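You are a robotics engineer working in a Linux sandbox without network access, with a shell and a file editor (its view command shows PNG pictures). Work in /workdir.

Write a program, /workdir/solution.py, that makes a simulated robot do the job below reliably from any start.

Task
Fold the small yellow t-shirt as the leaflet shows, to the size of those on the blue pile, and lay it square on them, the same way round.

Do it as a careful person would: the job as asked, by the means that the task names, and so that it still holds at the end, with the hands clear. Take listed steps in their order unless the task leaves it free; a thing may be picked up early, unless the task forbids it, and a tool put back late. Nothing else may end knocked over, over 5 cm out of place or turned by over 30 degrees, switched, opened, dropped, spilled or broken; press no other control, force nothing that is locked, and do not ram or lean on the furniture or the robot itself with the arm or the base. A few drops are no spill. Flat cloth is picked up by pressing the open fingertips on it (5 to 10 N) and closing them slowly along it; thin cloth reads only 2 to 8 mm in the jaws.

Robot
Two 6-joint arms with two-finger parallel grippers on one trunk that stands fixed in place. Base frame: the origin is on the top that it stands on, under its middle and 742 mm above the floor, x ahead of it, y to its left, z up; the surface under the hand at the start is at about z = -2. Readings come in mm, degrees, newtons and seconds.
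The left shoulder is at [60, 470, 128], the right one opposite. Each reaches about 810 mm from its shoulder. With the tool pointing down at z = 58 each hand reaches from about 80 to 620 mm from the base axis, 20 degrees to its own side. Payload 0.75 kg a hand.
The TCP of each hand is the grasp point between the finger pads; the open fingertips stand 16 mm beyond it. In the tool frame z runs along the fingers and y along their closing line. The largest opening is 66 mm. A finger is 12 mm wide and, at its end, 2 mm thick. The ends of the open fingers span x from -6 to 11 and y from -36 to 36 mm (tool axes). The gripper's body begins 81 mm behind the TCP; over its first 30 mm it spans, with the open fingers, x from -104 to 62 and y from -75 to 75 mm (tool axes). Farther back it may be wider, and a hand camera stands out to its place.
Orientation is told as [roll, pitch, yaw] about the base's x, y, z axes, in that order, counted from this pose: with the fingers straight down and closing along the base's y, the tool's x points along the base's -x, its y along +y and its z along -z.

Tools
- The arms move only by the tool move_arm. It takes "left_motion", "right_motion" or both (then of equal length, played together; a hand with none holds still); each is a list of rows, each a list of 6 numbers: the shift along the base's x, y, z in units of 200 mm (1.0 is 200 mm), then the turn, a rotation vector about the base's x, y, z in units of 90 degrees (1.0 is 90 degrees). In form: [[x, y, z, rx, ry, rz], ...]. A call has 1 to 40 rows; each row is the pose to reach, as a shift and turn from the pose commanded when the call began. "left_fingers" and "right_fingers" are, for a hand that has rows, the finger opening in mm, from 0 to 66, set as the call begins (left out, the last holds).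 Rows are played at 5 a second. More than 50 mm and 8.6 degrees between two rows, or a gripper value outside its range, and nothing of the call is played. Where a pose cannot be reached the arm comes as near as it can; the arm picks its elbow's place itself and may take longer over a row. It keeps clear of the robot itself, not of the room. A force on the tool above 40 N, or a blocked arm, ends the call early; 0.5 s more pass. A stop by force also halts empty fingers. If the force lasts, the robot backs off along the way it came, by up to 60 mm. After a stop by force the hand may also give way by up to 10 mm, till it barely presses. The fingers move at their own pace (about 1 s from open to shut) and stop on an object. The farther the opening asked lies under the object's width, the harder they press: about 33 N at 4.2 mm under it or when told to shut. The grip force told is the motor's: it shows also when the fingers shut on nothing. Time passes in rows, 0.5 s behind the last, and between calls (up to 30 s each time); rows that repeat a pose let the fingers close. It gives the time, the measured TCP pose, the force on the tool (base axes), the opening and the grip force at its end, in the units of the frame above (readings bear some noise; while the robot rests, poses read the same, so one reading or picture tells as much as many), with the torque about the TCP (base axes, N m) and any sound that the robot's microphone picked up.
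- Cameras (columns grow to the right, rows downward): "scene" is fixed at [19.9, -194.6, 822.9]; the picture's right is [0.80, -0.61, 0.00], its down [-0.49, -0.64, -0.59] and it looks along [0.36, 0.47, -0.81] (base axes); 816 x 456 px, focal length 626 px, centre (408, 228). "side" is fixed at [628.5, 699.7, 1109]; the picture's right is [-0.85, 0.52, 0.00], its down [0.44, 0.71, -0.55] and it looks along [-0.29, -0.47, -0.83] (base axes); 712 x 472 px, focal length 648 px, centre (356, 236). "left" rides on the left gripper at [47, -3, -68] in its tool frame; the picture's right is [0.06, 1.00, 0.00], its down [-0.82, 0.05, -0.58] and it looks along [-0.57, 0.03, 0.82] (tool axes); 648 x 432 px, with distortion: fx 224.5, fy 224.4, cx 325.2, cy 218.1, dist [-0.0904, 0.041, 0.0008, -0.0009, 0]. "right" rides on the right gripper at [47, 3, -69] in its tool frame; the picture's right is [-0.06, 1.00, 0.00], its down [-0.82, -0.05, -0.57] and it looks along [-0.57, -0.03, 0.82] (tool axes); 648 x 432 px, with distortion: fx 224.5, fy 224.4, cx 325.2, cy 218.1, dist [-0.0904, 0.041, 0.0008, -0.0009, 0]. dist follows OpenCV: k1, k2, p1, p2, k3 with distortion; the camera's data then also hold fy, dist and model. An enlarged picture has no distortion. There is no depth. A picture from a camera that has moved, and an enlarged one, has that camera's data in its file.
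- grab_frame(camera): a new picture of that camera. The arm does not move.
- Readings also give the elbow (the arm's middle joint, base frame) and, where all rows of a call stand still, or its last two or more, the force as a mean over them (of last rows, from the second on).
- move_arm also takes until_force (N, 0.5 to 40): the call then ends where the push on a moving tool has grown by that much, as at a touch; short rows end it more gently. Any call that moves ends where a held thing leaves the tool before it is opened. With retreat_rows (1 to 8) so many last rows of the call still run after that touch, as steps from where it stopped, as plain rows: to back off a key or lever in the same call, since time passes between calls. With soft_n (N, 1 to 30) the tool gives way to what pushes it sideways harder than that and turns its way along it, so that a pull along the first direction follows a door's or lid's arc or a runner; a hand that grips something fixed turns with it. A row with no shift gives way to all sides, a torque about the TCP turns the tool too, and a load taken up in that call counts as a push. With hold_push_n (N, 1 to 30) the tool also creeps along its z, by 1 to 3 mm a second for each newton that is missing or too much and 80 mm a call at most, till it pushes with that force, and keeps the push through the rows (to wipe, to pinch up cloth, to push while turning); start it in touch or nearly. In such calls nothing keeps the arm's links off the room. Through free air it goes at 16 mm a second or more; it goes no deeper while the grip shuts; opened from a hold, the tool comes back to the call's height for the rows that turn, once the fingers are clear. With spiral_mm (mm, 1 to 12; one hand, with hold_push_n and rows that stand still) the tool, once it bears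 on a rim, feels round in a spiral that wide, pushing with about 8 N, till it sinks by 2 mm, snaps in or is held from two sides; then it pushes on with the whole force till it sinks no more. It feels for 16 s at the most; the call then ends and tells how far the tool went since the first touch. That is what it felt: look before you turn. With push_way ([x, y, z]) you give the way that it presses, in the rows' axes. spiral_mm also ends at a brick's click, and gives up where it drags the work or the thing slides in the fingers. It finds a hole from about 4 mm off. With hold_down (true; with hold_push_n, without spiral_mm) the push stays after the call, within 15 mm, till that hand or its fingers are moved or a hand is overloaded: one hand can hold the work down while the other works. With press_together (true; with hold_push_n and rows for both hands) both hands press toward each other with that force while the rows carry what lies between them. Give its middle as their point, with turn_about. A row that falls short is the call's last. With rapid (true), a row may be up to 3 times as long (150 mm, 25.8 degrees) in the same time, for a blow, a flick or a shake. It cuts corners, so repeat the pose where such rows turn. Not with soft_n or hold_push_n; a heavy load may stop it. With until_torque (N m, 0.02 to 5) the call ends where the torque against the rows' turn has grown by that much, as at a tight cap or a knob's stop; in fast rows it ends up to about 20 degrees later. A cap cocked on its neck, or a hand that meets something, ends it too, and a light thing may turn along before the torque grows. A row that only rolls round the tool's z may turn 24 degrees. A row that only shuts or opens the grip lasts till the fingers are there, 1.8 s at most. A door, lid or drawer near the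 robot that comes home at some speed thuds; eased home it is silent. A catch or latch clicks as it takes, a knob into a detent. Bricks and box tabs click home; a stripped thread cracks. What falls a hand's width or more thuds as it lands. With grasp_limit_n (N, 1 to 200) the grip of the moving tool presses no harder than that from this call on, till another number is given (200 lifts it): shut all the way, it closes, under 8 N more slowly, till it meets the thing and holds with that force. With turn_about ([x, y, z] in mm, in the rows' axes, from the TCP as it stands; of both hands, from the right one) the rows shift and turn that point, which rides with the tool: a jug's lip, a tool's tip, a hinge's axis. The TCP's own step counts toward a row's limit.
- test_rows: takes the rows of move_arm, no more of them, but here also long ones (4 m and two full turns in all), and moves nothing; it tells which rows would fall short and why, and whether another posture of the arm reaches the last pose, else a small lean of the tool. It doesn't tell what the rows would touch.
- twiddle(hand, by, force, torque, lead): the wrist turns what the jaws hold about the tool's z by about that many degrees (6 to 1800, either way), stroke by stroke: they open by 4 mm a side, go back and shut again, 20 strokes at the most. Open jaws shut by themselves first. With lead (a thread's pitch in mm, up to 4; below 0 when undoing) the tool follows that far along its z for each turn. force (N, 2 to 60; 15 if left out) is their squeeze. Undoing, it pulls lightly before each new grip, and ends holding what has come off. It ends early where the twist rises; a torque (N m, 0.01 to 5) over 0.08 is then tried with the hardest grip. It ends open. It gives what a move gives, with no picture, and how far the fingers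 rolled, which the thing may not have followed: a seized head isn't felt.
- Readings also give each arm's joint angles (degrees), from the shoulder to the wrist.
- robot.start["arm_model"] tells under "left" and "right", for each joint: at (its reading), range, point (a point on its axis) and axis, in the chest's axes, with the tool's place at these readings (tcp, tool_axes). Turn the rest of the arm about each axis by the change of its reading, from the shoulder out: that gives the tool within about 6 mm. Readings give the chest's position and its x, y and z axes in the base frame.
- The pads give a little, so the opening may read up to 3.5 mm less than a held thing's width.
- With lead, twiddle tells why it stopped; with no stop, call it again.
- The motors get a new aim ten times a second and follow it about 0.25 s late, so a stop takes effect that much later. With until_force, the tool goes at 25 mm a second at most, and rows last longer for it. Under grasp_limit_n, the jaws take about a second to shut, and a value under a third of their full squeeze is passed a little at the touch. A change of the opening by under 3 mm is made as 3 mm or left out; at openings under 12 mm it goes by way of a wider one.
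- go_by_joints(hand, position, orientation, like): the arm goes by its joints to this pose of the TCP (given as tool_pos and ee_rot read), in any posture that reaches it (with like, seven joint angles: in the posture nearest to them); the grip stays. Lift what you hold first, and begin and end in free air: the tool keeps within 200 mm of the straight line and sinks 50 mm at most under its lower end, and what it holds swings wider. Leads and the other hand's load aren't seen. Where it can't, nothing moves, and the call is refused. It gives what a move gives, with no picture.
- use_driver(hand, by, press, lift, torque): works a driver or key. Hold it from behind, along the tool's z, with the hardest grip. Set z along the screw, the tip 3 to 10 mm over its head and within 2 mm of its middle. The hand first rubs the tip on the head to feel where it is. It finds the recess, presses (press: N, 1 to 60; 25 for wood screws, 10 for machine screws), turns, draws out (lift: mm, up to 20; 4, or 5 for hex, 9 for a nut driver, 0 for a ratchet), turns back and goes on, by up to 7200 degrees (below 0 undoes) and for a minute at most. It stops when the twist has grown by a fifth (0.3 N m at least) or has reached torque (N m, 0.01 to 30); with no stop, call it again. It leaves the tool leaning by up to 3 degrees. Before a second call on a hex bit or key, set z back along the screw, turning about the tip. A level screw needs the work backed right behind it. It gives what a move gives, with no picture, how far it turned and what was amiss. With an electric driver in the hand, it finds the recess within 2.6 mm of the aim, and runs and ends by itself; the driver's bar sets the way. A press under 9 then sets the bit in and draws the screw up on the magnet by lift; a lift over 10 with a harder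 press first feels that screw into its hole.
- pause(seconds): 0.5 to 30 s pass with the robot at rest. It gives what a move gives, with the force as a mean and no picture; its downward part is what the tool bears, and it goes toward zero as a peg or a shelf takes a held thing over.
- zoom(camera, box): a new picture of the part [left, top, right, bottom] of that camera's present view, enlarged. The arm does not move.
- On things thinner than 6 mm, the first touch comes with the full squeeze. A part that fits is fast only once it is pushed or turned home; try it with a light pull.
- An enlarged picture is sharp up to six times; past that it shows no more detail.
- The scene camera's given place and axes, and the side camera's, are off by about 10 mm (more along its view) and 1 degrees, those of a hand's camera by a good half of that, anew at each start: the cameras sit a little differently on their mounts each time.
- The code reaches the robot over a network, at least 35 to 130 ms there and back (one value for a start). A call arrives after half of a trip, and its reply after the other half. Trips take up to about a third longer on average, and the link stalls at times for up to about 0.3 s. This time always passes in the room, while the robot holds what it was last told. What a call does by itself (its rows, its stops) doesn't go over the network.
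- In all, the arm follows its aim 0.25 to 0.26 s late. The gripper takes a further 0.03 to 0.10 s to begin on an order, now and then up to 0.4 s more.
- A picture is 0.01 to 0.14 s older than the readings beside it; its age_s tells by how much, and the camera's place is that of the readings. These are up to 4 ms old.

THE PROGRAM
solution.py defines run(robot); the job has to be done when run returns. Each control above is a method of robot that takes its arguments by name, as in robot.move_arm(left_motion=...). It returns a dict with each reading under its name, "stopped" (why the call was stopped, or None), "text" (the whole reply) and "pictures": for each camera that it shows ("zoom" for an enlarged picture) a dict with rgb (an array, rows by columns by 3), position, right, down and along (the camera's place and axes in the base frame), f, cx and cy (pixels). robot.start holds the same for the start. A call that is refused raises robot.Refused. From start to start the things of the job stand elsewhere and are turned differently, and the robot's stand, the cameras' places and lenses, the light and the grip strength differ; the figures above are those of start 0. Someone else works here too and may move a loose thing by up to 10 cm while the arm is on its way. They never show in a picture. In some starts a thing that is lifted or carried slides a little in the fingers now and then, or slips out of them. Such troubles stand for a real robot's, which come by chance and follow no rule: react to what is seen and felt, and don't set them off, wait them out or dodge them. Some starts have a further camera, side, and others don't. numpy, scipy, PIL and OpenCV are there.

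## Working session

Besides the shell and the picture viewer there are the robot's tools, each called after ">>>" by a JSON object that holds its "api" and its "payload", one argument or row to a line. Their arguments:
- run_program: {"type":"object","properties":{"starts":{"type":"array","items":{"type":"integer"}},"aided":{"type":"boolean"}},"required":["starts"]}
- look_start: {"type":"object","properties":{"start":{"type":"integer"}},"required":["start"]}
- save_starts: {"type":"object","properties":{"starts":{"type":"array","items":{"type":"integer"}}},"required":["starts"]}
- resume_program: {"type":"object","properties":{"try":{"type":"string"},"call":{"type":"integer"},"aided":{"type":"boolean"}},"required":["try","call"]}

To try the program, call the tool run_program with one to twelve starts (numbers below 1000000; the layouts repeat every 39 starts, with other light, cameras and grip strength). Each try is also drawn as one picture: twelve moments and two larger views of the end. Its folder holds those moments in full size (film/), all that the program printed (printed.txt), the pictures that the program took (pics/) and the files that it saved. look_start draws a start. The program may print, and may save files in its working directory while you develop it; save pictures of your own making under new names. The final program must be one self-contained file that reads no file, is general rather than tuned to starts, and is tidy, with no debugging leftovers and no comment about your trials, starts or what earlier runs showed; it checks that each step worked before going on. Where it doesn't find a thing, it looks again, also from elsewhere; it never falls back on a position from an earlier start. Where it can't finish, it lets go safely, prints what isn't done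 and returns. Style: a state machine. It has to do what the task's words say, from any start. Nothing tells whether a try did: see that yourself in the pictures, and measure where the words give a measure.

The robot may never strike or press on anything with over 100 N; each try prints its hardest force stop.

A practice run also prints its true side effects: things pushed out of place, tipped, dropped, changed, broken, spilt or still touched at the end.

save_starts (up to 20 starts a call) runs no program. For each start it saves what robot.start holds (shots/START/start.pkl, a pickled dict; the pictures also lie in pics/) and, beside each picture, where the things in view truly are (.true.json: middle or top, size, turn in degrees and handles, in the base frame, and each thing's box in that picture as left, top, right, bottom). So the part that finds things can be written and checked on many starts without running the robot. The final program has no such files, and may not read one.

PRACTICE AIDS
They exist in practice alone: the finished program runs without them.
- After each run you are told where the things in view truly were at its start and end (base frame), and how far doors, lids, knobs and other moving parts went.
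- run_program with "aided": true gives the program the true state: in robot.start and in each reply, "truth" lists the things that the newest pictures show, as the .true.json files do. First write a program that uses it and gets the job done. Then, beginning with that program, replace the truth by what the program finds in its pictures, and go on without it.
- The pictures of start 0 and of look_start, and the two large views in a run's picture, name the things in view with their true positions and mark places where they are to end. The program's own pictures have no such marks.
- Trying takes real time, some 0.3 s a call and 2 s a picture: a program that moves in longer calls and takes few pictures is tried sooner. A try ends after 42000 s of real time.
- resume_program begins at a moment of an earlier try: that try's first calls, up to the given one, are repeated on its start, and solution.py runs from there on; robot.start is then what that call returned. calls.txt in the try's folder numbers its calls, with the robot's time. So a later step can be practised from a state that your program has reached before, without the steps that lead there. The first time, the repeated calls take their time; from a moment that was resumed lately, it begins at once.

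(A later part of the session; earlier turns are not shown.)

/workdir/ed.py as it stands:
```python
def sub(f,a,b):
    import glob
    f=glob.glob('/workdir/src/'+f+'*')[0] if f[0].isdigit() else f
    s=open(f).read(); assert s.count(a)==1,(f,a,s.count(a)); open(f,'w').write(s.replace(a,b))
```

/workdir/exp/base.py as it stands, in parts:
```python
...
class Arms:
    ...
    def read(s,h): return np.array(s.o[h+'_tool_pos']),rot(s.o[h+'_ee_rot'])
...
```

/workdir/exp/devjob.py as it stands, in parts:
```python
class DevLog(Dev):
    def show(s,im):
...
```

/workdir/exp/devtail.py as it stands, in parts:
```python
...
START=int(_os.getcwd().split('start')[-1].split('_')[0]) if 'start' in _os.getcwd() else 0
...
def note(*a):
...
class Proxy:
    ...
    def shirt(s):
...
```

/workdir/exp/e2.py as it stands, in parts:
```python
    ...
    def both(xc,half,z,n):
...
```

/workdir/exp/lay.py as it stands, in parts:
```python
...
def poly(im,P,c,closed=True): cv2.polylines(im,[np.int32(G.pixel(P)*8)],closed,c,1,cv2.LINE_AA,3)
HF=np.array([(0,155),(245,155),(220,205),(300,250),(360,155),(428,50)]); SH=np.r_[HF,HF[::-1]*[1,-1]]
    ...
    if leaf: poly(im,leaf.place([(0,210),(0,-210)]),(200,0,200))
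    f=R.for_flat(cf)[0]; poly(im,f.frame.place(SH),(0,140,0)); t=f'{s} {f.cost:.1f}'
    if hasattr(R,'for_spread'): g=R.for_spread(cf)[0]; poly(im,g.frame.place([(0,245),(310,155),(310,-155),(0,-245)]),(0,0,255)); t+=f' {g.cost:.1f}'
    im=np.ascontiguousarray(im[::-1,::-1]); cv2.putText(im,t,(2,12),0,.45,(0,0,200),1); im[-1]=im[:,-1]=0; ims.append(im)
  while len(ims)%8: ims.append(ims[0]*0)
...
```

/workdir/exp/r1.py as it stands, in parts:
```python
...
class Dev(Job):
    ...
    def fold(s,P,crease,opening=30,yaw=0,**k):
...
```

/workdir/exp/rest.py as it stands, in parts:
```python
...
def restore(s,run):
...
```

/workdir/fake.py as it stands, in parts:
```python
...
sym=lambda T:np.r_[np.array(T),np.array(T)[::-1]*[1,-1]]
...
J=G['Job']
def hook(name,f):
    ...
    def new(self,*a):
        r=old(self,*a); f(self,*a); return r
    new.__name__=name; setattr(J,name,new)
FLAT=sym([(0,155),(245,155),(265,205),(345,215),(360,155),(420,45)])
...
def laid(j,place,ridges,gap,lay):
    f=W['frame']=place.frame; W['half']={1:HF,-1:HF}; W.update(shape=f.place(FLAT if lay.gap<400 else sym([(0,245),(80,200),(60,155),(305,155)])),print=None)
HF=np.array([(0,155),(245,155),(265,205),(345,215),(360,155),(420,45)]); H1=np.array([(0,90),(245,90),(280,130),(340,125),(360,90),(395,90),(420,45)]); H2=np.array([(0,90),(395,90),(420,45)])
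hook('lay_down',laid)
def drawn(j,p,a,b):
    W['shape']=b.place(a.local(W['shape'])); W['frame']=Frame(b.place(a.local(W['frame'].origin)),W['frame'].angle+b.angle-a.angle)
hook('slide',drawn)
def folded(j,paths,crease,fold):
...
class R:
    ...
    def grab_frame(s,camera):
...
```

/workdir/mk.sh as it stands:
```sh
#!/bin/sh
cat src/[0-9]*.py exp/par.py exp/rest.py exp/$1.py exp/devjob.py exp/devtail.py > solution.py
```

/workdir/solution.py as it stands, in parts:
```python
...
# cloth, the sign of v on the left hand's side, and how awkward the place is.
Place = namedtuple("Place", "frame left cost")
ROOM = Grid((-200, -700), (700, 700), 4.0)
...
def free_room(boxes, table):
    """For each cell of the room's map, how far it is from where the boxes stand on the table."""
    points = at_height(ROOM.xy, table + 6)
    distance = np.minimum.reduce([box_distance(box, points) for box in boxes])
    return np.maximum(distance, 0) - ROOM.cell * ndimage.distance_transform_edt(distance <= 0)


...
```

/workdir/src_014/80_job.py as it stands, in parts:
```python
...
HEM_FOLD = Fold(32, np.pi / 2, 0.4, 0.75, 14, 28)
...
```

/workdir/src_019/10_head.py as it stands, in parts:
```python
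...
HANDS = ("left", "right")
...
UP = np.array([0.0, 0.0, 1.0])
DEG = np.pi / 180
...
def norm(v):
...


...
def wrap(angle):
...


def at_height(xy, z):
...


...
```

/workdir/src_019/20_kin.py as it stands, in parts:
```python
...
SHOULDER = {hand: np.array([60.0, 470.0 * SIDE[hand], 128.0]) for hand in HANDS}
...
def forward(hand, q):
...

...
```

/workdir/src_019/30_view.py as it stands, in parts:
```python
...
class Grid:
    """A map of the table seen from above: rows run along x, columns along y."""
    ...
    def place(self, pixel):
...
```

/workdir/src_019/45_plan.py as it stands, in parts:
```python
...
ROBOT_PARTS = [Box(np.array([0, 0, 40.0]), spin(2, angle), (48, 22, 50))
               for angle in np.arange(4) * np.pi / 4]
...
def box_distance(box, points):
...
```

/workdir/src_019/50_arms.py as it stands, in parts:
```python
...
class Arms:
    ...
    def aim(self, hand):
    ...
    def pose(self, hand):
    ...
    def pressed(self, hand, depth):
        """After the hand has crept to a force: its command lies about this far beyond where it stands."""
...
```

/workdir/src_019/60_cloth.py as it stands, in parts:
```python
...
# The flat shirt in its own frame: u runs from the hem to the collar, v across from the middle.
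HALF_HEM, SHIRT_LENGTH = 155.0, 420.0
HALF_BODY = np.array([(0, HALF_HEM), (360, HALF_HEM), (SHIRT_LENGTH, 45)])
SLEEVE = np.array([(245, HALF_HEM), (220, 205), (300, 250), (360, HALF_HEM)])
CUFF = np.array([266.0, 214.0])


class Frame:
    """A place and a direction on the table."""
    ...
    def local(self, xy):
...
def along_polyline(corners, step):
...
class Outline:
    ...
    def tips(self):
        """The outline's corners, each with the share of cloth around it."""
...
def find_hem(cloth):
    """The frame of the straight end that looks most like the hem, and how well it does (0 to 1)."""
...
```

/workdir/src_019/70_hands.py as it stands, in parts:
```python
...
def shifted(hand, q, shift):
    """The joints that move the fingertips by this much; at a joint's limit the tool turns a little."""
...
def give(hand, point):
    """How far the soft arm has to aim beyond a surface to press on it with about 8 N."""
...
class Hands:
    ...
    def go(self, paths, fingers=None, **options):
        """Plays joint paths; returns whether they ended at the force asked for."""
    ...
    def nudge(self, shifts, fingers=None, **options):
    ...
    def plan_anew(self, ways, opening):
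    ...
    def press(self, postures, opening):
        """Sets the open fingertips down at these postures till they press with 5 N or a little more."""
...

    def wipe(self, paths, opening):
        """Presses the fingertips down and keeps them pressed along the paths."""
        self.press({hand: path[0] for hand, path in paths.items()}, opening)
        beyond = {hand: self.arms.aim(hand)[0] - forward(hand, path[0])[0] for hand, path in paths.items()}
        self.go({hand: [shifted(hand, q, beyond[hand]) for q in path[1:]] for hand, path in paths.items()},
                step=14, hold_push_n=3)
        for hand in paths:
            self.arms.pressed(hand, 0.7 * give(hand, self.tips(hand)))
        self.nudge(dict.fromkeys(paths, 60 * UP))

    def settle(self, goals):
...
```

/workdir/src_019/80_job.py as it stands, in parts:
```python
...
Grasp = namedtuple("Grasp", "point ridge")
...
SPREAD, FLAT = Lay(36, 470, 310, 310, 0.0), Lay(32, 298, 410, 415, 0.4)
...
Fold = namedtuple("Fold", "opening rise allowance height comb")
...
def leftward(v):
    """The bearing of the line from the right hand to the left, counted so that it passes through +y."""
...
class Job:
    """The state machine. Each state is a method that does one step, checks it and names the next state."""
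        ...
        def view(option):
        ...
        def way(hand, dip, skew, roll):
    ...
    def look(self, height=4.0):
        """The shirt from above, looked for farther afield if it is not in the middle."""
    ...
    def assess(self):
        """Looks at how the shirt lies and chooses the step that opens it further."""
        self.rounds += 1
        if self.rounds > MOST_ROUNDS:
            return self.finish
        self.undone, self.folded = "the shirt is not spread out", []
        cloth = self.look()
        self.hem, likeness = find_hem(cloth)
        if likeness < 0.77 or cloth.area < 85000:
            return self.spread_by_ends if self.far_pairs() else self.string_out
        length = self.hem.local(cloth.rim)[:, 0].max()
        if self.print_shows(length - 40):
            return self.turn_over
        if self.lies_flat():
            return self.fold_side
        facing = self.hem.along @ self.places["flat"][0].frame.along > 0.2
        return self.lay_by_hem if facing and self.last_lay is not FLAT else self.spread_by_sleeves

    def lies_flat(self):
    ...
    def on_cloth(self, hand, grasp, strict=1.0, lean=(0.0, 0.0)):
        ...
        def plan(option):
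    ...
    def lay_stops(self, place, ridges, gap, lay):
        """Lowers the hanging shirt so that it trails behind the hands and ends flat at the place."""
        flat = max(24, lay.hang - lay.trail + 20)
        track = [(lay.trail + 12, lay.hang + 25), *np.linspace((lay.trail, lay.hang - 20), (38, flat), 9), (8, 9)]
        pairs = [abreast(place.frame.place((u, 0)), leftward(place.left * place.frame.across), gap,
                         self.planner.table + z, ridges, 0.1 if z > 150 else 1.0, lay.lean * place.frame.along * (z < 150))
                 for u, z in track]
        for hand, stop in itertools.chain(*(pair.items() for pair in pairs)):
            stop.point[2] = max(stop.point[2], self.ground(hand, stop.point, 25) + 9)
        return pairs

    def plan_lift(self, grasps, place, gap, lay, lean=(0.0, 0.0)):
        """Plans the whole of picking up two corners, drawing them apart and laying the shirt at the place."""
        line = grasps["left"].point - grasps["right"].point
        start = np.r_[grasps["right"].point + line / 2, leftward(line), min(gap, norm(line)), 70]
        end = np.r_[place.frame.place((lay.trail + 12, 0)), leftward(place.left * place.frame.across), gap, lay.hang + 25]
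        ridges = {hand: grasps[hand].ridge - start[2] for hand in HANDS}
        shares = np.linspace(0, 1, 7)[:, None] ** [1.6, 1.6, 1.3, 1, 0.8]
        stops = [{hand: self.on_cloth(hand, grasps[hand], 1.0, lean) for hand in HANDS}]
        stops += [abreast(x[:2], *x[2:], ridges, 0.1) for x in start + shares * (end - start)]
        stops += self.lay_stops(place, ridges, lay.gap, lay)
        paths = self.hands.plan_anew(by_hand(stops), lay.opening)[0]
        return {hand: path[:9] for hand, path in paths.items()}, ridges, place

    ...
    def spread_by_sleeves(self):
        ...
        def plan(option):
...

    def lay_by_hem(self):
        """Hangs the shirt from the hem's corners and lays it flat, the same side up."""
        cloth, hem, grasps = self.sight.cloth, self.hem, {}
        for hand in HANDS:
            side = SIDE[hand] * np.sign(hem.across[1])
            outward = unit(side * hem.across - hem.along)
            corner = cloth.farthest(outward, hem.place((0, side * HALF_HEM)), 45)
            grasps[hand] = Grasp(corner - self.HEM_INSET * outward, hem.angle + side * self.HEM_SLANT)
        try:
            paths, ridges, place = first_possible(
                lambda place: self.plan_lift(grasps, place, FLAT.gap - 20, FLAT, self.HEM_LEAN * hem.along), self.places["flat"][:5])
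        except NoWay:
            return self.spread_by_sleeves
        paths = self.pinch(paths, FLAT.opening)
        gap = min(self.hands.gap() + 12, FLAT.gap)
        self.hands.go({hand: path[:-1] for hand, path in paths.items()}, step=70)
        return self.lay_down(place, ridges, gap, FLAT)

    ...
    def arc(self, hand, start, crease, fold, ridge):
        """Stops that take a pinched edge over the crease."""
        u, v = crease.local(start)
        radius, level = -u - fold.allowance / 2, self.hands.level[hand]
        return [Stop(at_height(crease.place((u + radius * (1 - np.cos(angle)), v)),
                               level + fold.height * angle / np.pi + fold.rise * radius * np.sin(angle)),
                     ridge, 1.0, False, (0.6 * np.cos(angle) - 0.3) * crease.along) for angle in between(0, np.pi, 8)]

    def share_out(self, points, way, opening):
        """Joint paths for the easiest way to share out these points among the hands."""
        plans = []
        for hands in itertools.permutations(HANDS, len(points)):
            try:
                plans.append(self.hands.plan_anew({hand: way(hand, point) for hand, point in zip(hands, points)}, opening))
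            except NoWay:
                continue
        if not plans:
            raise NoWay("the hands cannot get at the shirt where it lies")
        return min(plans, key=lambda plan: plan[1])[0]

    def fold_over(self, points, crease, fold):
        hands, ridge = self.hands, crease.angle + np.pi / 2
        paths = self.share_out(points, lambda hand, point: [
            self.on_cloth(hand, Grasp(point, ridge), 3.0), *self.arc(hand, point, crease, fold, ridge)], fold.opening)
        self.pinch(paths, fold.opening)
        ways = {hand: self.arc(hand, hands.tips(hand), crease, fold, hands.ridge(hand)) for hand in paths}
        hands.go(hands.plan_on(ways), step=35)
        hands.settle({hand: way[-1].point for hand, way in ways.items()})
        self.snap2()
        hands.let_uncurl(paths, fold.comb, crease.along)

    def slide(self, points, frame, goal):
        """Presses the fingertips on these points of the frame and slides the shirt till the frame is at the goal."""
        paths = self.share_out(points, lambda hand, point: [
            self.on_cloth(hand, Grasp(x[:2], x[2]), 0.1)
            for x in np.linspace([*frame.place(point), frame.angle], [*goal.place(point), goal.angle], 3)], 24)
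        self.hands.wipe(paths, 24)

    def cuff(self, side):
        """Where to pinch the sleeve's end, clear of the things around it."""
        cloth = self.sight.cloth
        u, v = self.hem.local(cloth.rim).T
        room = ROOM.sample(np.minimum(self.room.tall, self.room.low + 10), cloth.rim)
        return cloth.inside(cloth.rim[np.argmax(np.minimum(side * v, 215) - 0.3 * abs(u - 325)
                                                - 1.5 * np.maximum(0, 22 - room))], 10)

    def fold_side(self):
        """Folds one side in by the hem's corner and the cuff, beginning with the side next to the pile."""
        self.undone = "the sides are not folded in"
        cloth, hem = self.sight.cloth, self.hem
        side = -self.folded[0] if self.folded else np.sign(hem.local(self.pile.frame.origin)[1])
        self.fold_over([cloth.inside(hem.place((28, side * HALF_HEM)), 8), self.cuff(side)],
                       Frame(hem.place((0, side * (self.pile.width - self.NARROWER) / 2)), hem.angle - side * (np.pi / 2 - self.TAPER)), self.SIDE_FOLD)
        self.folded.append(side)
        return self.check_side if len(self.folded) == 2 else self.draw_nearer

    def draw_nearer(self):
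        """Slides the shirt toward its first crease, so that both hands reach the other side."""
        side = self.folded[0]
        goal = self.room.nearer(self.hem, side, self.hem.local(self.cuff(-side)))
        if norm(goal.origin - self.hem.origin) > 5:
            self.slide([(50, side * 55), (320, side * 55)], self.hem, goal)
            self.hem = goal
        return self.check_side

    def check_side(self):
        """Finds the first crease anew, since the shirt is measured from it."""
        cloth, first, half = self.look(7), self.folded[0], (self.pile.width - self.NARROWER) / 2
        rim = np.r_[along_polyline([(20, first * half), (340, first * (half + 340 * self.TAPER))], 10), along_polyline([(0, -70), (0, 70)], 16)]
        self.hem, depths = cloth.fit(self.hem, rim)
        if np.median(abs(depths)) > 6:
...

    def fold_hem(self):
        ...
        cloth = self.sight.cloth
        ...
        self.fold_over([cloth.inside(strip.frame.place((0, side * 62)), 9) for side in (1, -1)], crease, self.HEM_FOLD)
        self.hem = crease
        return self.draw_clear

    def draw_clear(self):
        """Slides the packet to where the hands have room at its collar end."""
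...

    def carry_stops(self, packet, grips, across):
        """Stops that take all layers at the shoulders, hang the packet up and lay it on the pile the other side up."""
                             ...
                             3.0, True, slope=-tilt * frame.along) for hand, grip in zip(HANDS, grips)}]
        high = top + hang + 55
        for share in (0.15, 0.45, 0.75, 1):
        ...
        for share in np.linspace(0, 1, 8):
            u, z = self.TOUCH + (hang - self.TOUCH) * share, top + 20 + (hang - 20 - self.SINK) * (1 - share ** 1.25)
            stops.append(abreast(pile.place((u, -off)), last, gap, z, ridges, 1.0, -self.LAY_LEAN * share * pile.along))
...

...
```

View /workdir/v/a.png

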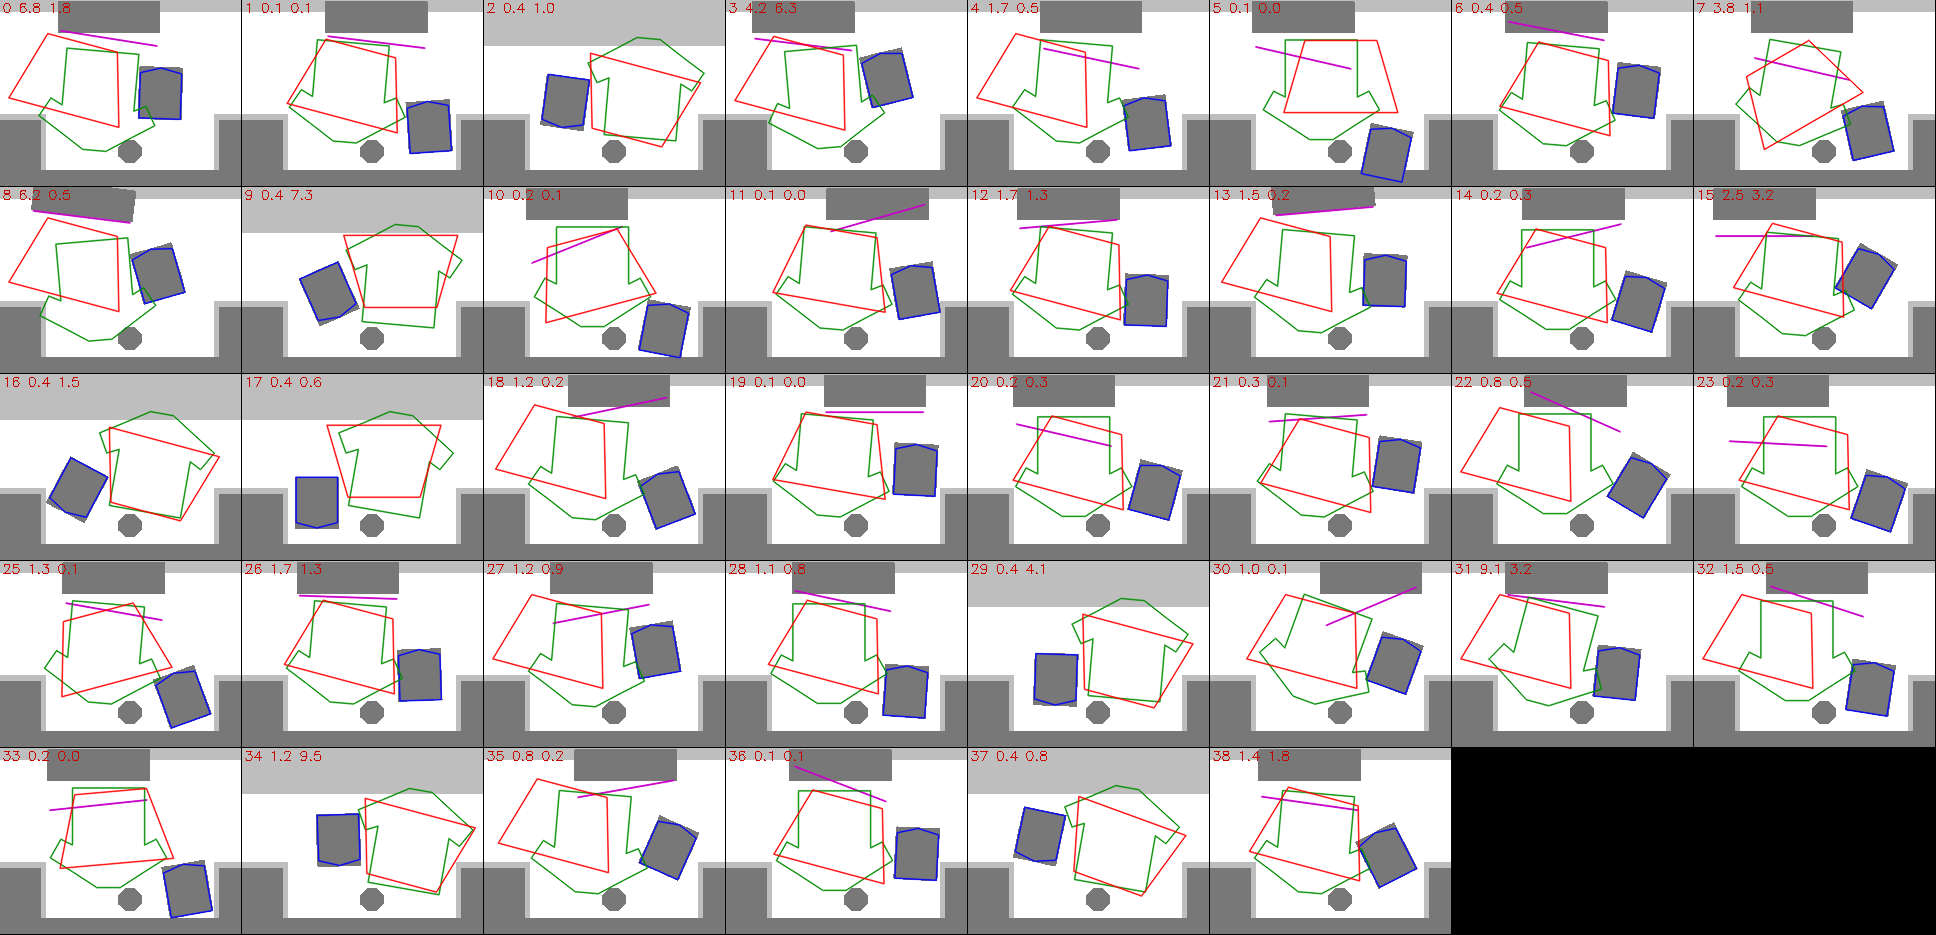

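```bash
cd /workdir && cat > src/75_places.py <<'E'


# ---------------------------------------------------------------- where there is room for the shirt

# A place for the shirt: the frame at the middle of the edge that the hands hold, pointing into the
# cloth, the sign of v on the left hand's side, and how awkward the place is.
Place = namedtuple("Place", "frame left cost")

# What a step needs of the table, in the shirt's frame: points that have to lie free, points that had
# better lie free, pairs of points that the two hands pinch at once, and the hands' room around those.
Need = namedtuple("Need", "body loose pairs room", defaults=(36,))
ROOM = Grid((-200, -700), (700, 700), 4.0)


def both_sides(half):
    half = np.atleast_2d(half)
    return np.r_[half, half * [1, -1]]


def covering(half, side=None):
    """Points on and within this half of a rim, on one side or on both."""
    rim = along_polyline([(half[0][0], 0), *half, (half[-1][0], 0)], 25)
    points = np.concatenate([rim, *(rim[::2] * [1, share] for share in (0.15, 0.45, 0.72))])
    return points * [1, side] if side else both_sides(points)


def need_of_side(side, other_folded):
    body = np.r_[covering(HALF_BODY, side), covering(HALF_STRIP if other_folded else HALF_BODY, -side)]
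    sleeve = along_polyline(SLEEVE, 25) * [1, side]
    return Need(body, sleeve if other_folded else both_sides(sleeve), [np.array([(28, 147), (335, 200)]) * [1, side]])


def need_of_strip(first, held, room):
    """The strip from this far up is to be pinched this far up."""
    body = covering(np.maximum(HALF_STRIP, [first, 0]))
    return Need(body, body[:1], [both_sides((held, 64))], room)


def free_room(boxes, table):
    """For each cell of the room's map, how far it is from where the boxes stand on the table."""
    points = at_height(ROOM.xy, table + 6)
    distance = np.minimum.reduce([box_distance(box, points) for box in boxes])
    return np.maximum(distance, 0) - ROOM.cell * ndimage.distance_transform_edt(distance <= 0)


def short_of(margin, field, points):
    """By how much the room falls short of the margin at the worst point of each set."""
    cells = np.clip((points - ROOM.low) / ROOM.cell + 0.5, 0, np.subtract(ROOM.shape, 1)).astype(int)
    return np.maximum(0, margin - field[cells[..., 0], cells[..., 1]].min(-1))


def stretch(pairs, near, far):
    """How far pairs of points, for the left and the right hand, lie outside this range from the shoulders."""
    reach = norm(pairs - [SHOULDER[hand][:2] for hand in HANDS])
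    return (np.maximum(0, near - reach) + np.maximum(0, reach - far) / 2).sum(-1)


class Places:
    """Weighs the ways in which the shirt could lie on the table."""

    def __init__(self, planner, far_edge):
        plates = [box for box in ROBOT_PARTS if box.half[2] < 20]
        hard = [box for box in ROBOT_PARTS if box.half[2] >= 20] + [planner.things["leaflet"]]
        self.hard = free_room(hard, planner.table)
        self.tall = np.minimum.reduce([self.hard, free_room([planner.things["pile"]], planner.table),
                                       ROOM.xy[..., 0] + 80])
        self.low = np.minimum(free_room(plates, planner.table), -far_edge.local(ROOM.xy)[..., 0])

    def awkward(self, need, origins, angle):
        """How badly the need is met with the shirt's frame at each of these origins."""
        body, loose, *pairs = (origins[:, None] + Frame((0, 0), angle).place(points)
                               for points in (need.body, need.loose, *need.pairs))
        cost = ((short_of(20, self.tall, body) / 14) ** 2 + (short_of(10, self.tall, loose) / 25) ** 2
                + (short_of(0, self.low, body) / 50) ** 2)
        for pair in pairs:
            cost += ((short_of(30, self.tall, pair) / 12) ** 2 + (short_of(need.room, self.hard, pair) / 12) ** 2
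                     + (short_of(35, self.low, pair) / 20) ** 2
                     + (np.minimum(stretch(pair, 195, 610), stretch(pair[:, ::-1], 195, 610)) / 28) ** 2)
        return cost

    def best(self, need, held, track, track_room, angles):
        """Places from good to bad to lay the shirt at, holding it high at one point and low along a track."""
        places, origins = [], Grid((0, -280), (530, 290), 12.0).xy.reshape(-1, 2)
        for angle in angles * DEG:
            turned, cost = Frame((0, 0), angle), self.awkward(need, origins, angle)
            for left in [left for left in (1, -1) if left * turned.across[1] > -0.01]:
                high, *lows = (origins[:, None] + turned.place(both_sides(point)[::left]) for point in (held, *track))
                total = (cost + 0.5 * turned.across[0] ** 2 + (origins[:, 1] / 700) ** 2
                         + (stretch(high, 220, 620) / 35) ** 2 + np.max([
                             (stretch(low, 185, 680) / 12) ** 2 + (short_of(35, self.low, low) / 20) ** 2
                             + (short_of(30, self.tall, low) / 30) ** 2 + (short_of(track_room, self.hard, low) / 8) ** 2
                             for low in lows], 0))
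                places.append(Place(Frame(origins[total.argmin()], angle), left, total.min()))
        return sorted(places, key=lambda place: place.cost)

    def for_rope(self):
        body = covering([(-100, 235), (0, 270), (100, 235)])
        return self.best(Need(body, body[:1], [both_sides((u, 235)) for u in (-40, 40)]),
                         (0, 0), [(0, 235)], 36, np.arange(0, 360, 7.5))

    def for_spread(self, collar_far):
        """The free edge comes to lie on the side where the hem is wanted, with some room for the yoke."""
        loose = both_sides([(0, 255), (65, 210), (-45, 150), (-65, 100), (-85, 50), (-85, 0)])
        return self.best(Need(covering([(-15, 180), (320, 170)]), loose, [both_sides((270, 148))]),
                         (300, 235), [(5, 235), (45, 235), (85, 235)], 70, np.arange(-45, 46, 5) + 180 * collar_far)

    def for_flat(self, collar_far):
        need = Need(covering(HALF_BODY), both_sides(along_polyline(SLEEVE, 25)), [both_sides((8, 145))])
        return self.best(need, (SHIRT_LENGTH, 145), [(8, 145)], 0, np.arange(-30, 31, 5) + 180 * (not collar_far))

    def better(self, frame, need):
        """The frame to slide the shirt to for the next step, or None if that is not worth it."""
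        shifts = Grid((-160, -240), (161, 241), 8.0).xy.reshape(-1, 2)
        middle, cloth = need.body.mean(0), np.r_[need.body, need.loose]
        rubbing = short_of(8, self.tall, frame.place(cloth))
        best = (self.awkward(need, frame.origin[None], frame.angle)[0] - 0.7, None)
        for twist in np.arange(-25, 26, 5) * DEG:
            turned = Frame(frame.place(middle), frame.angle + twist)
            half_way = shifts[:, None] / 2 + Frame(turned.origin, frame.angle + twist / 2).place(cloth - middle)
            origins = turned.place(-middle) + shifts
            cost = (self.awkward(need, origins, turned.angle) + norm(shifts) / 200 + abs(twist)
                    + (np.maximum(0, short_of(8, self.tall, half_way) - rubbing) / 8) ** 2)
            best = min(best, (cost.min(), Frame(origins[cost.argmin()], turned.angle)), key=lambda found: found[0])
        return best[1]
E
python3 - <<'E'
from ed import sub
sub('60','''HALF_HEM, SHIRT_LENGTH = 155.0, 420.0
HALF_BODY = np.array([(0, HALF_HEM), (360, HALF_HEM), (SHIRT_LENGTH, 45)])
SLEEVE = np.array([(245, HALF_HEM), (220, 205), (300, 250), (360, HALF_HEM)])
CUFF = np.array([266.0, 214.0])
''','''HALF_HEM, SHIRT_LENGTH = 155.0, 425.0
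HALF_BODY = np.array([(0, HALF_HEM), (375, HALF_HEM), (SHIRT_LENGTH, 50)])
HALF_STRIP = np.array([(0, 90), (408, 90), (SHIRT_LENGTH, 50)])
SLEEVE = np.array([(245, HALF_HEM), (243, 205), (318, 252), (375, HALF_HEM)])
''')
s=open('exp/lay.py').read()
s=s[:s.index("    f=R.for_flat")]+'''    g=R.for_spread(cf)[0]; poly(im,g.frame.place([(0,245),(310,155),(310,-155),(0,-245)]),(0,0,255)); t=f'{s} {g.cost:.1f}'
    f=Frame(g.frame.place((300,0)),g.frame.angle+np.pi); side=np.sign(f.local(pile.frame.origin)[1]); H=HALF_STRIP
    for need,shape,col in ((need_of_side(side,False),SH,(0,160,0)),(need_of_side(-side,True),np.r_[HF,H[::-1]*[1,-1]]*[1,-side],(0,150,255)),(need_of_strip(0,9,40),np.r_[H,H[::-1]*[1,-1]],(200,200,0)),(need_of_strip(205,395,75),np.maximum(np.r_[H,H[::-1]*[1,-1]],[205,-999]),(0,0,0))):
        b=R.better(f,need); f=b or f; t+=' %s%.1f'%('>'*bool(b),R.awkward(need,f.origin[None],f.angle)[0])
        if b or shape is SH: poly(im,f.place(shape),col)
'''+s[s.index("    im=np.ascont"):]
open('exp/lay.py','w').write(s)
E
time python3 exp/lay.py
```

```text
real	0m46.925s
user	0m43.834s
sys	0m3.241s
```

View /workdir/v/a.png

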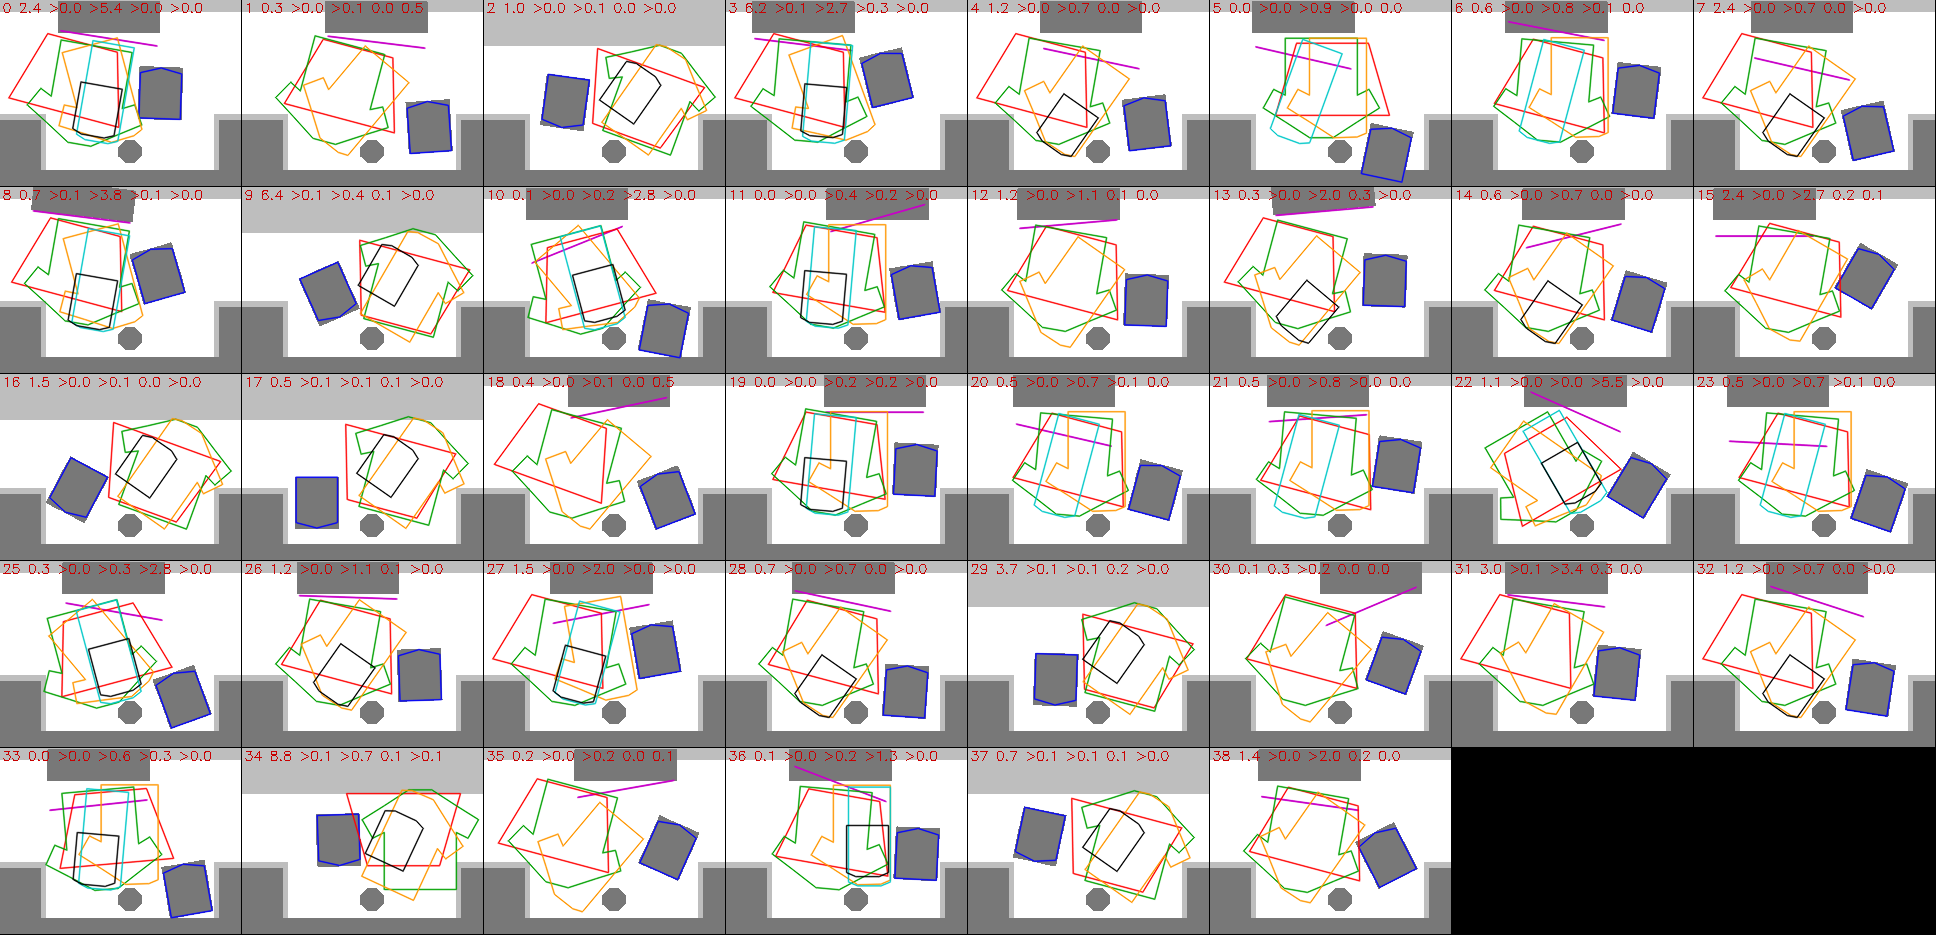

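```bash
cd /workdir && python3 - <<'E'
from ed import sub
sub('75','np.arange(-25, 26, 5) * DEG','np.arange(-42, 43, 6) * DEG')
sub('70','''    def wipe(self, paths, opening):
        """Presses the fingertips down and keeps them pressed along the paths."""
        self.press({hand: path[0] for hand, path in paths.items()}, opening)
        beyond = {hand: self.arms.aim(hand)[0] - forward(hand, path[0])[0] for hand, path in paths.items()}
        self.go({hand: [shifted(hand, q, beyond[hand]) for q in path[1:]] for hand, path in paths.items()},
                step=14, hold_push_n=3)
        for hand in paths:
            self.arms.pressed(hand, 0.7 * give(hand, self.tips(hand)))
        self.nudge(dict.fromkeys(paths, 60 * UP))
''','''    def wipe(self, paths, opening, force, holders=()):
        """Presses the fingertips down and keeps them pressed along the paths; holders stay and press harder."""
        self.press({hand: path[0] for hand, path in paths.items()}, opening)
        for hand in holders:
            self.nudge({hand: -give(hand, self.tips(hand)) * UP})
        beyond = {hand: self.arms.aim(hand)[0] - forward(hand, path[0])[0]
                  for hand, path in paths.items() if hand not in holders}
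        self.go({hand: [shifted(hand, q, beyond[hand]) for q in paths[hand][1:]] for hand in beyond},
                step=14, hold_push_n=force)
        for hand in beyond:
            self.arms.pressed(hand, (force + 2) / 7 * give(hand, self.tips(hand)))
        self.nudge(dict.fromkeys(paths, 60 * UP))
''')
sub('80','''        track = [(lay.trail + 12, lay.hang + 25), *np.linspace((lay.trail, lay.hang - 20), (38, flat), 9), (8, 9)]
''','''        track = [*np.linspace((lay.trail + 50, lay.hang + 50), (38, flat), 10), (8, 9)]
''')
sub('80','place.frame.place((lay.trail + 12, 0)), leftward(place.left * place.frame.across), gap, lay.hang + 25]','place.frame.place((lay.trail + 20, 0)), leftward(place.left * place.frame.across), gap, lay.hang + 50]')
sub('80','''        if self.lies_flat():
            return self.fold_side
''','''        if self.lies_flat():
            return self.assess if self.make_way(need_of_side(self.pile_side(), False), 150, 110) else self.fold_side
        if self.last_lay is SPREAD and length < SHIRT_LENGTH - 40:
            return self.smooth_yoke
''')
sub('80','''    def lay_by_hem(self):
''','''    def smooth_yoke(self):
        """Holds the hem down with one hand, and with the other strokes out the shoulders that lie folded over."""
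        length = self.hem.local(self.sight.cloth.rim)[:, 0].max()
        self.make_way(need_of_side(self.pile_side(), False), 150, 110)
        hem, self.last_lay = self.hem, None
        tracks = [np.full(5, 28), np.linspace(max(145, 2 * length - 460), self.WIPE_END, 5)]
        paths = self.share_out(tracks, lambda hand, track: [
            self.on_cloth(hand, Grasp(hem.place((u, 0)), hem.angle + self.WIPE_YAW), self.WIPE_STRICT * (u > 30) + .02) for u in track], self.WIPE_OPENING)
        self.hands.wipe(paths, self.WIPE_OPENING, 1, list(paths)[:1])
        return self.assess

    def lay_by_hem(self):
''')
sub('80','''        return min(plans, key=lambda plan: plan[1])[0]
''','''        return min(plans, key=lambda plan: plan[0])[1]
''')
sub('80','''                plans.append(self.hands.plan_anew({hand: way(hand, point) for hand, point in zip(hands, points)}, opening))
            except NoWay:
                continue
''','''                paths, cost = self.hands.plan_anew({hand: way(hand, point) for hand, point in zip(hands, points)}, opening)
            except NoWay:
                continue
            plans.append((cost, {hand: paths[hand] for hand in hands}))
''')
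sub('80','''level + fold.height * angle / np.pi + fold.rise * radius * np.sin(angle)),''','''level + fold.height * angle / np.pi + (35 + fold.rise * radius) * np.sin(angle)),''')
sub('80','''        hands, ridge = self.hands, crease.angle + np.pi / 2
''','''        hands, ridge = self.hands, crease.angle + self.RIDGE
''')
s=open('src/80_job.py').read()
a=s.index('    def slide(self, points'); b=s.index('    def cuff(')
s=s[:a]+'''    def make_way(self, need, u, v):
        """Slides the shirt, pressed on both sides at (u, v), if the next step has more room elsewhere."""
        now, goal = self.hem, self.room.better(self.hem, need)
        if goal:
            frames = [Frame(x[:2], x[2]) for x in np.linspace([*now.place((u, 0)), now.angle],
                                                              [*goal.place((u, 0)), goal.angle], 4)]
            self.hands.wipe(self.share_out([v, -v], lambda hand, across: [
                self.on_cloth(hand, Grasp(frame.place((0, across)), frame.angle), 0.1) for frame in frames], 24), 24, 3)
            self.hem = goal
        return goal is not None

    def pile_side(self):
        return np.sign(self.hem.local(self.pile.frame.origin)[1])

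'''+s[b:]
a=s.index('    def draw_nearer('); b=s.index('    def check_side(')
s=s[:a]+s[b:]
a=s.index('    def draw_clear('); b=s.index('    def carry_stops(')
s=s[:a]+s[b:]
open('src/80_job.py','w').write(s)
sub('80','''np.sign(hem.local(self.pile.frame.origin)[1])
        self.fold_over''','''self.pile_side()
        self.fold_over''')
sub('80','''        return self.check_side if len(self.folded) == 2 else self.draw_nearer
''','''        self.make_way(need_of_strip(0, 9, 40) if len(self.folded) == 2 else need_of_side(-side, True), 200, 64)
        return self.check_side
''')
sub('80','''        self.hem = crease
        return self.draw_clear
''','''        self.hem = strip.frame
        self.make_way(need_of_strip(205, 395, 75), 300, 64)
        return self.carry_to_pile
''')
sub('80','np.minimum(side * v, 215) - 0.3 * abs(u - 325)','side * v - 0.2 * abs(u - 335)')
sub('80','high = top + hang + 55','high = top + hang + 40')
sub('80','self.TOUCH + (hang - self.TOUCH) * share,','self.TOUCH + (hang + self.BEYOND - self.TOUCH) * share,')
E
cat > exp/par.py <<'E'

class Par(Job):
    SIDE_FOLD=Fold(32,.5,40,18,50); HEM_FOLD=Fold(32,.6,40,30,50); NARROWER=26; TAPER=.022; SHORTER=-5; TILT=.15; CARRY_OPENING=54; CARRY_INSET=21; TOUCH=-5; SINK=5; LAY_LEAN=.9; BEYOND=18
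    RIDGE=np.pi/2; WIPE_END=375; WIPE_YAW=0; WIPE_STRICT=1.; WIPE_OPENING=50
    def snap2(s):
        note('  tools',*[(np.int_(100*s.arms.pose(h)[1][:,2]),np.int_(100*s.arms.pose(h)[1][:,1])) for h in HANDS]); [s.hands.view(h) for h in HANDS if s.HANDSNAP]
    HANDSNAP=False; HEM_INSET=11; HEM_SLANT=np.pi/4; HEM_LEAN=.4
    def snap(s):
        s.robot.grab_frame(camera='scene'); s.snap2(); s.robot.shirt()
    def blk(s,name,b,ref=None):
        note('BLOCK',name,b.frame.origin if ref is None else ref.local(b.frame.origin),round(wrap(b.frame.angle-(ref.angle if ref else 0))/DEG,1),np.array(b[1:]))
    def fold_hem(s):
        try: return Job.fold_hem(s)
        finally: s.blk('strip',s.strip)
    def make_way(s,*a):
        f=s.hem; r=Job.make_way(s,*a); g=s.hem
        if r: note('NOTE slide',f.origin,round(f.angle/DEG),'to',g.origin,round(g.angle/DEG))
        return r
    def check_pile(s):
        s.blk('packet',s.packet)
        try: n=Job.check_pile(s)
        finally: s.show(s.sight.image)
        s.blk('laid',s.packet,s.pile.frame); s.blk('pile',s.pile); return n
E
cat > exp/r4.py <<'E'
class Dev(Par):
    def again(s):
        s.hem,l=find_hem(s.look()); note('NOTE like',l,s.hem.local(s.sight.cloth.rim).max(0),s.hem.local(s.sight.cloth.rim).min(0),s.lies_flat())
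    def run(s):
        if '/tmp/f_' in _os.getcwd(): return Job.run(s)
        restore(s,'016_start%d'%START); s.again()
        s.smooth_yoke(); s.again()
        s.spread_by_sleeves(); s.again(); s.WIPE_YAW=np.pi/2; s.WIPE_OPENING=20
        s.smooth_yoke(); s.again()
E
python3 - <<'E'
from ed import sub
sub('fake.py','''    f=W['frame']=place.frame; W['half']={1:HF,-1:HF}; W.update(shape=f.place(FLAT if lay.gap<400 else sym([(0,245),(80,200),(60,155),(305,155)])),print=None)
HF=np.array([(0,155),(245,155),(265,205),(345,215),(360,155),(420,45)]);''','''    f=W['frame']=place.frame; W['half']={1:HF,-1:HF}; W.update(shape=f.place(FLAT if lay.gap<400 else sym([(0,245),(80,200),(60,155),(305,155)])),print=None)
    if lay.gap>400: W['frame']=Frame(f.place((305,0)),f.angle+np.pi)
hook('smooth_yoke',lambda j:W.update(shape=W['frame'].place(sym(HF))))
HF=np.array([(0,155),(245,155),(243,205),(318,252),(375,155),(425,50)]);''')
sub('fake.py','''def drawn(j,p,a,b):
''','''def drawn(j,*x):
    a=j.hem; r=_mw(j,*x); b=j.hem
''')
sub('fake.py','''hook('slide',drawn)''','''    return r
_mw=J.make_way; J.make_way=drawn''')
E
./mk.sh r4 && ./fk.sh 1229 1233 1211 1210; grep -v '^#' /tmp/f_start1229/notes.txt | cut -c1-220; grep -h places runs/016_start12{29,33,10,15}/notes.txt | cut -c1-400
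```

```text
1233: 1233 24 time 232
1229: 1229 20 time 217
1210: 1210 1 time 210
1211: fold_hem: the hands cannot get at the shirt where it lies
1211: 1211 2 time 347
places {'rope': (array([240., 128.]), 172, np.float64(0.0)), 'spread': (array([ 0., 56.]), -15, np.float64(11.8)), 'flat': (array([336.,  32.]), 170, np.float64(8.2))} level {'left': np.float64(-2.0201002231029292), 'rig
places {'rope': (array([384.,  -4.]), 188, np.float64(0.0)), 'spread': (array([144., 128.]), -15, np.float64(0.1)), 'flat': (array([492., 104.]), 180, np.float64(0.1))} level {'left': np.float64(-2.0201002231029292), 'ri
ROUND 1 area 32204 like 0.0 len None print None -> string_out
ROUND 2 area 34344 like 0.0 len None print None -> spread_by_ends
ROUND 3 area 104613 like 1.0 len [308.2 242.3] print False -> smooth_yoke
NOTE slide [439.4  49.4] 165 to [467.6  85.5] 171
ROUND 4 area 143721 like 0.99 len [428.2 249.2] print False -> fold_side
  tools (array([ -6, -46, -88]), array([-39,  82, -40])) (array([ 33,   8, -93]), array([-10, -98, -12]))
NOTE slide [467.6  85.4] 171 to [337.6 -90.6] 135
  tools (array([   0,    0, -100]), array([88, 45,  0])) (array([ 34,  31, -88]), array([-80, -38, -45]))
  tools (array([ 24, -24, -93]), array([-82,  45, -33])) (array([  0,  17, -98]), array([-25,  95,  16]))
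BLOCK strip [336.8 -90.2] 135.0 [421.1 180.3   2.1   1.1]
  tools (array([-22, -54, -80]), array([-73,  63, -22])) (array([  0,  17, -98]), array([-96,  25,   4]))
  tools (array([-59, -69, -40]), array([-80,  45,  39])) (array([  0, -34, -93]), array([-99,   0,   0]))
  tools (array([-17, -67, -71]), array([-96,  25,   0])) (array([-45,  11, -88]), array([-85,  22,  46]))
BLOCK packet [192.8  53.8] 135.0 [217.4 176.1   2.1   1.1]
BLOCK laid [-0.8  1.2] -0.4 [223.  181.6   2.1   2. ]
BLOCK pile [  47. -218.] -14.8 [220.1 179.1   2.    2. ]
places {'rope': (array([240., 128.]), 172, np.float64(0.0)), 'spread': (array([ 0., 68.]), -10, np.float64(7.3)), 'flat': (array([336.,  32.]), 170, np.float64(7.9))} level {'left': np.float64(-3.8644251653078925), 'right': np.float64(-3.939147275032525)} pile [ 147.2 -247.1] -15 [215.8 176.5   3.7   5.5  31.5] leaflet (array([385.2, 141.7]), -13)
places {'rope': (array([396.,  -4.]), 0, np.float64(0.0)), 'spread': (array([132., 128.]), -20, np.float64(0.1)), 'flat': (array([480.,  92.]), 180, np.float64(0.1))} level {'left': np.float64(-3.8644251653078925), 'right': np.float64(-3.939147275032525)} pile [ 147.2 -247.1] -15 [215.8 176.5   3.7   5.5  31.5] leaflet (array([515.8, 142.9]), 0)
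places {'rope': (array([252., 140.]), 172, np.float64(0.2)), 'spread': (array([ 84., 284.]), -30, np.float64(3.5)), 'flat': (array([312.,  44.]), 165, np.float64(9.6))} level {'left': np.float64(-1.2959924427801752), 'right': np.float64(-0.4810718535697731)} pile [  49.1 -198.8] -8 [215.5 176.3   5.    6.   33. ] leaflet (array([382.8,  20. ]), -11)
places {'rope': (array([300.,  -4.]), 0, np.float64(0.0)), 'spread': (array([108.,  68.]), 25, np.float64(0.2)), 'flat': (array([468., 116.]), 180, np.float64(1.0))} level {'left': np.float64(-1.2959924427801752), 'right': np.float64(-0.4810718535697731)} pile [  49.1 -198.8] -8 [215.5 176.3   5.    6.   33. ] leaflet (array([496.2,  19.4]), -1)
places {'rope': (array([336.,  44.]), 0, np.float64(0.0)), 'spread': (array([132., 104.]), -15, np.float64(0.1)), 'flat': (array([456.,  80.]), 175, np.float64(0.4))} level {'left': np.float64(-4.9377693335703725), 'right': np.float64(-4.419740780287839)} pile [ 110.6 -247.6] 3 [215.3 174.9   4.5   5.6  30.3] leaflet (array([477.4,  -5.5]), -7)
places {'rope': (array([240., 140.]), 338, np.float64(0.2)), 'spread': (array([168., 116.]), -10, np.float64(0.0)), 'flat': (array([468.,  80.]), 175, np.float64(0.2))} level {'left': np.float64(-2.9732617581963154), 'right': np.float64(-1.6383090092564032)} pile [ 270.  -236.6] -7 [217.1 178.3   5.    6.1  31.6] leaflet (array([523.3, 113.6]), -11)
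```

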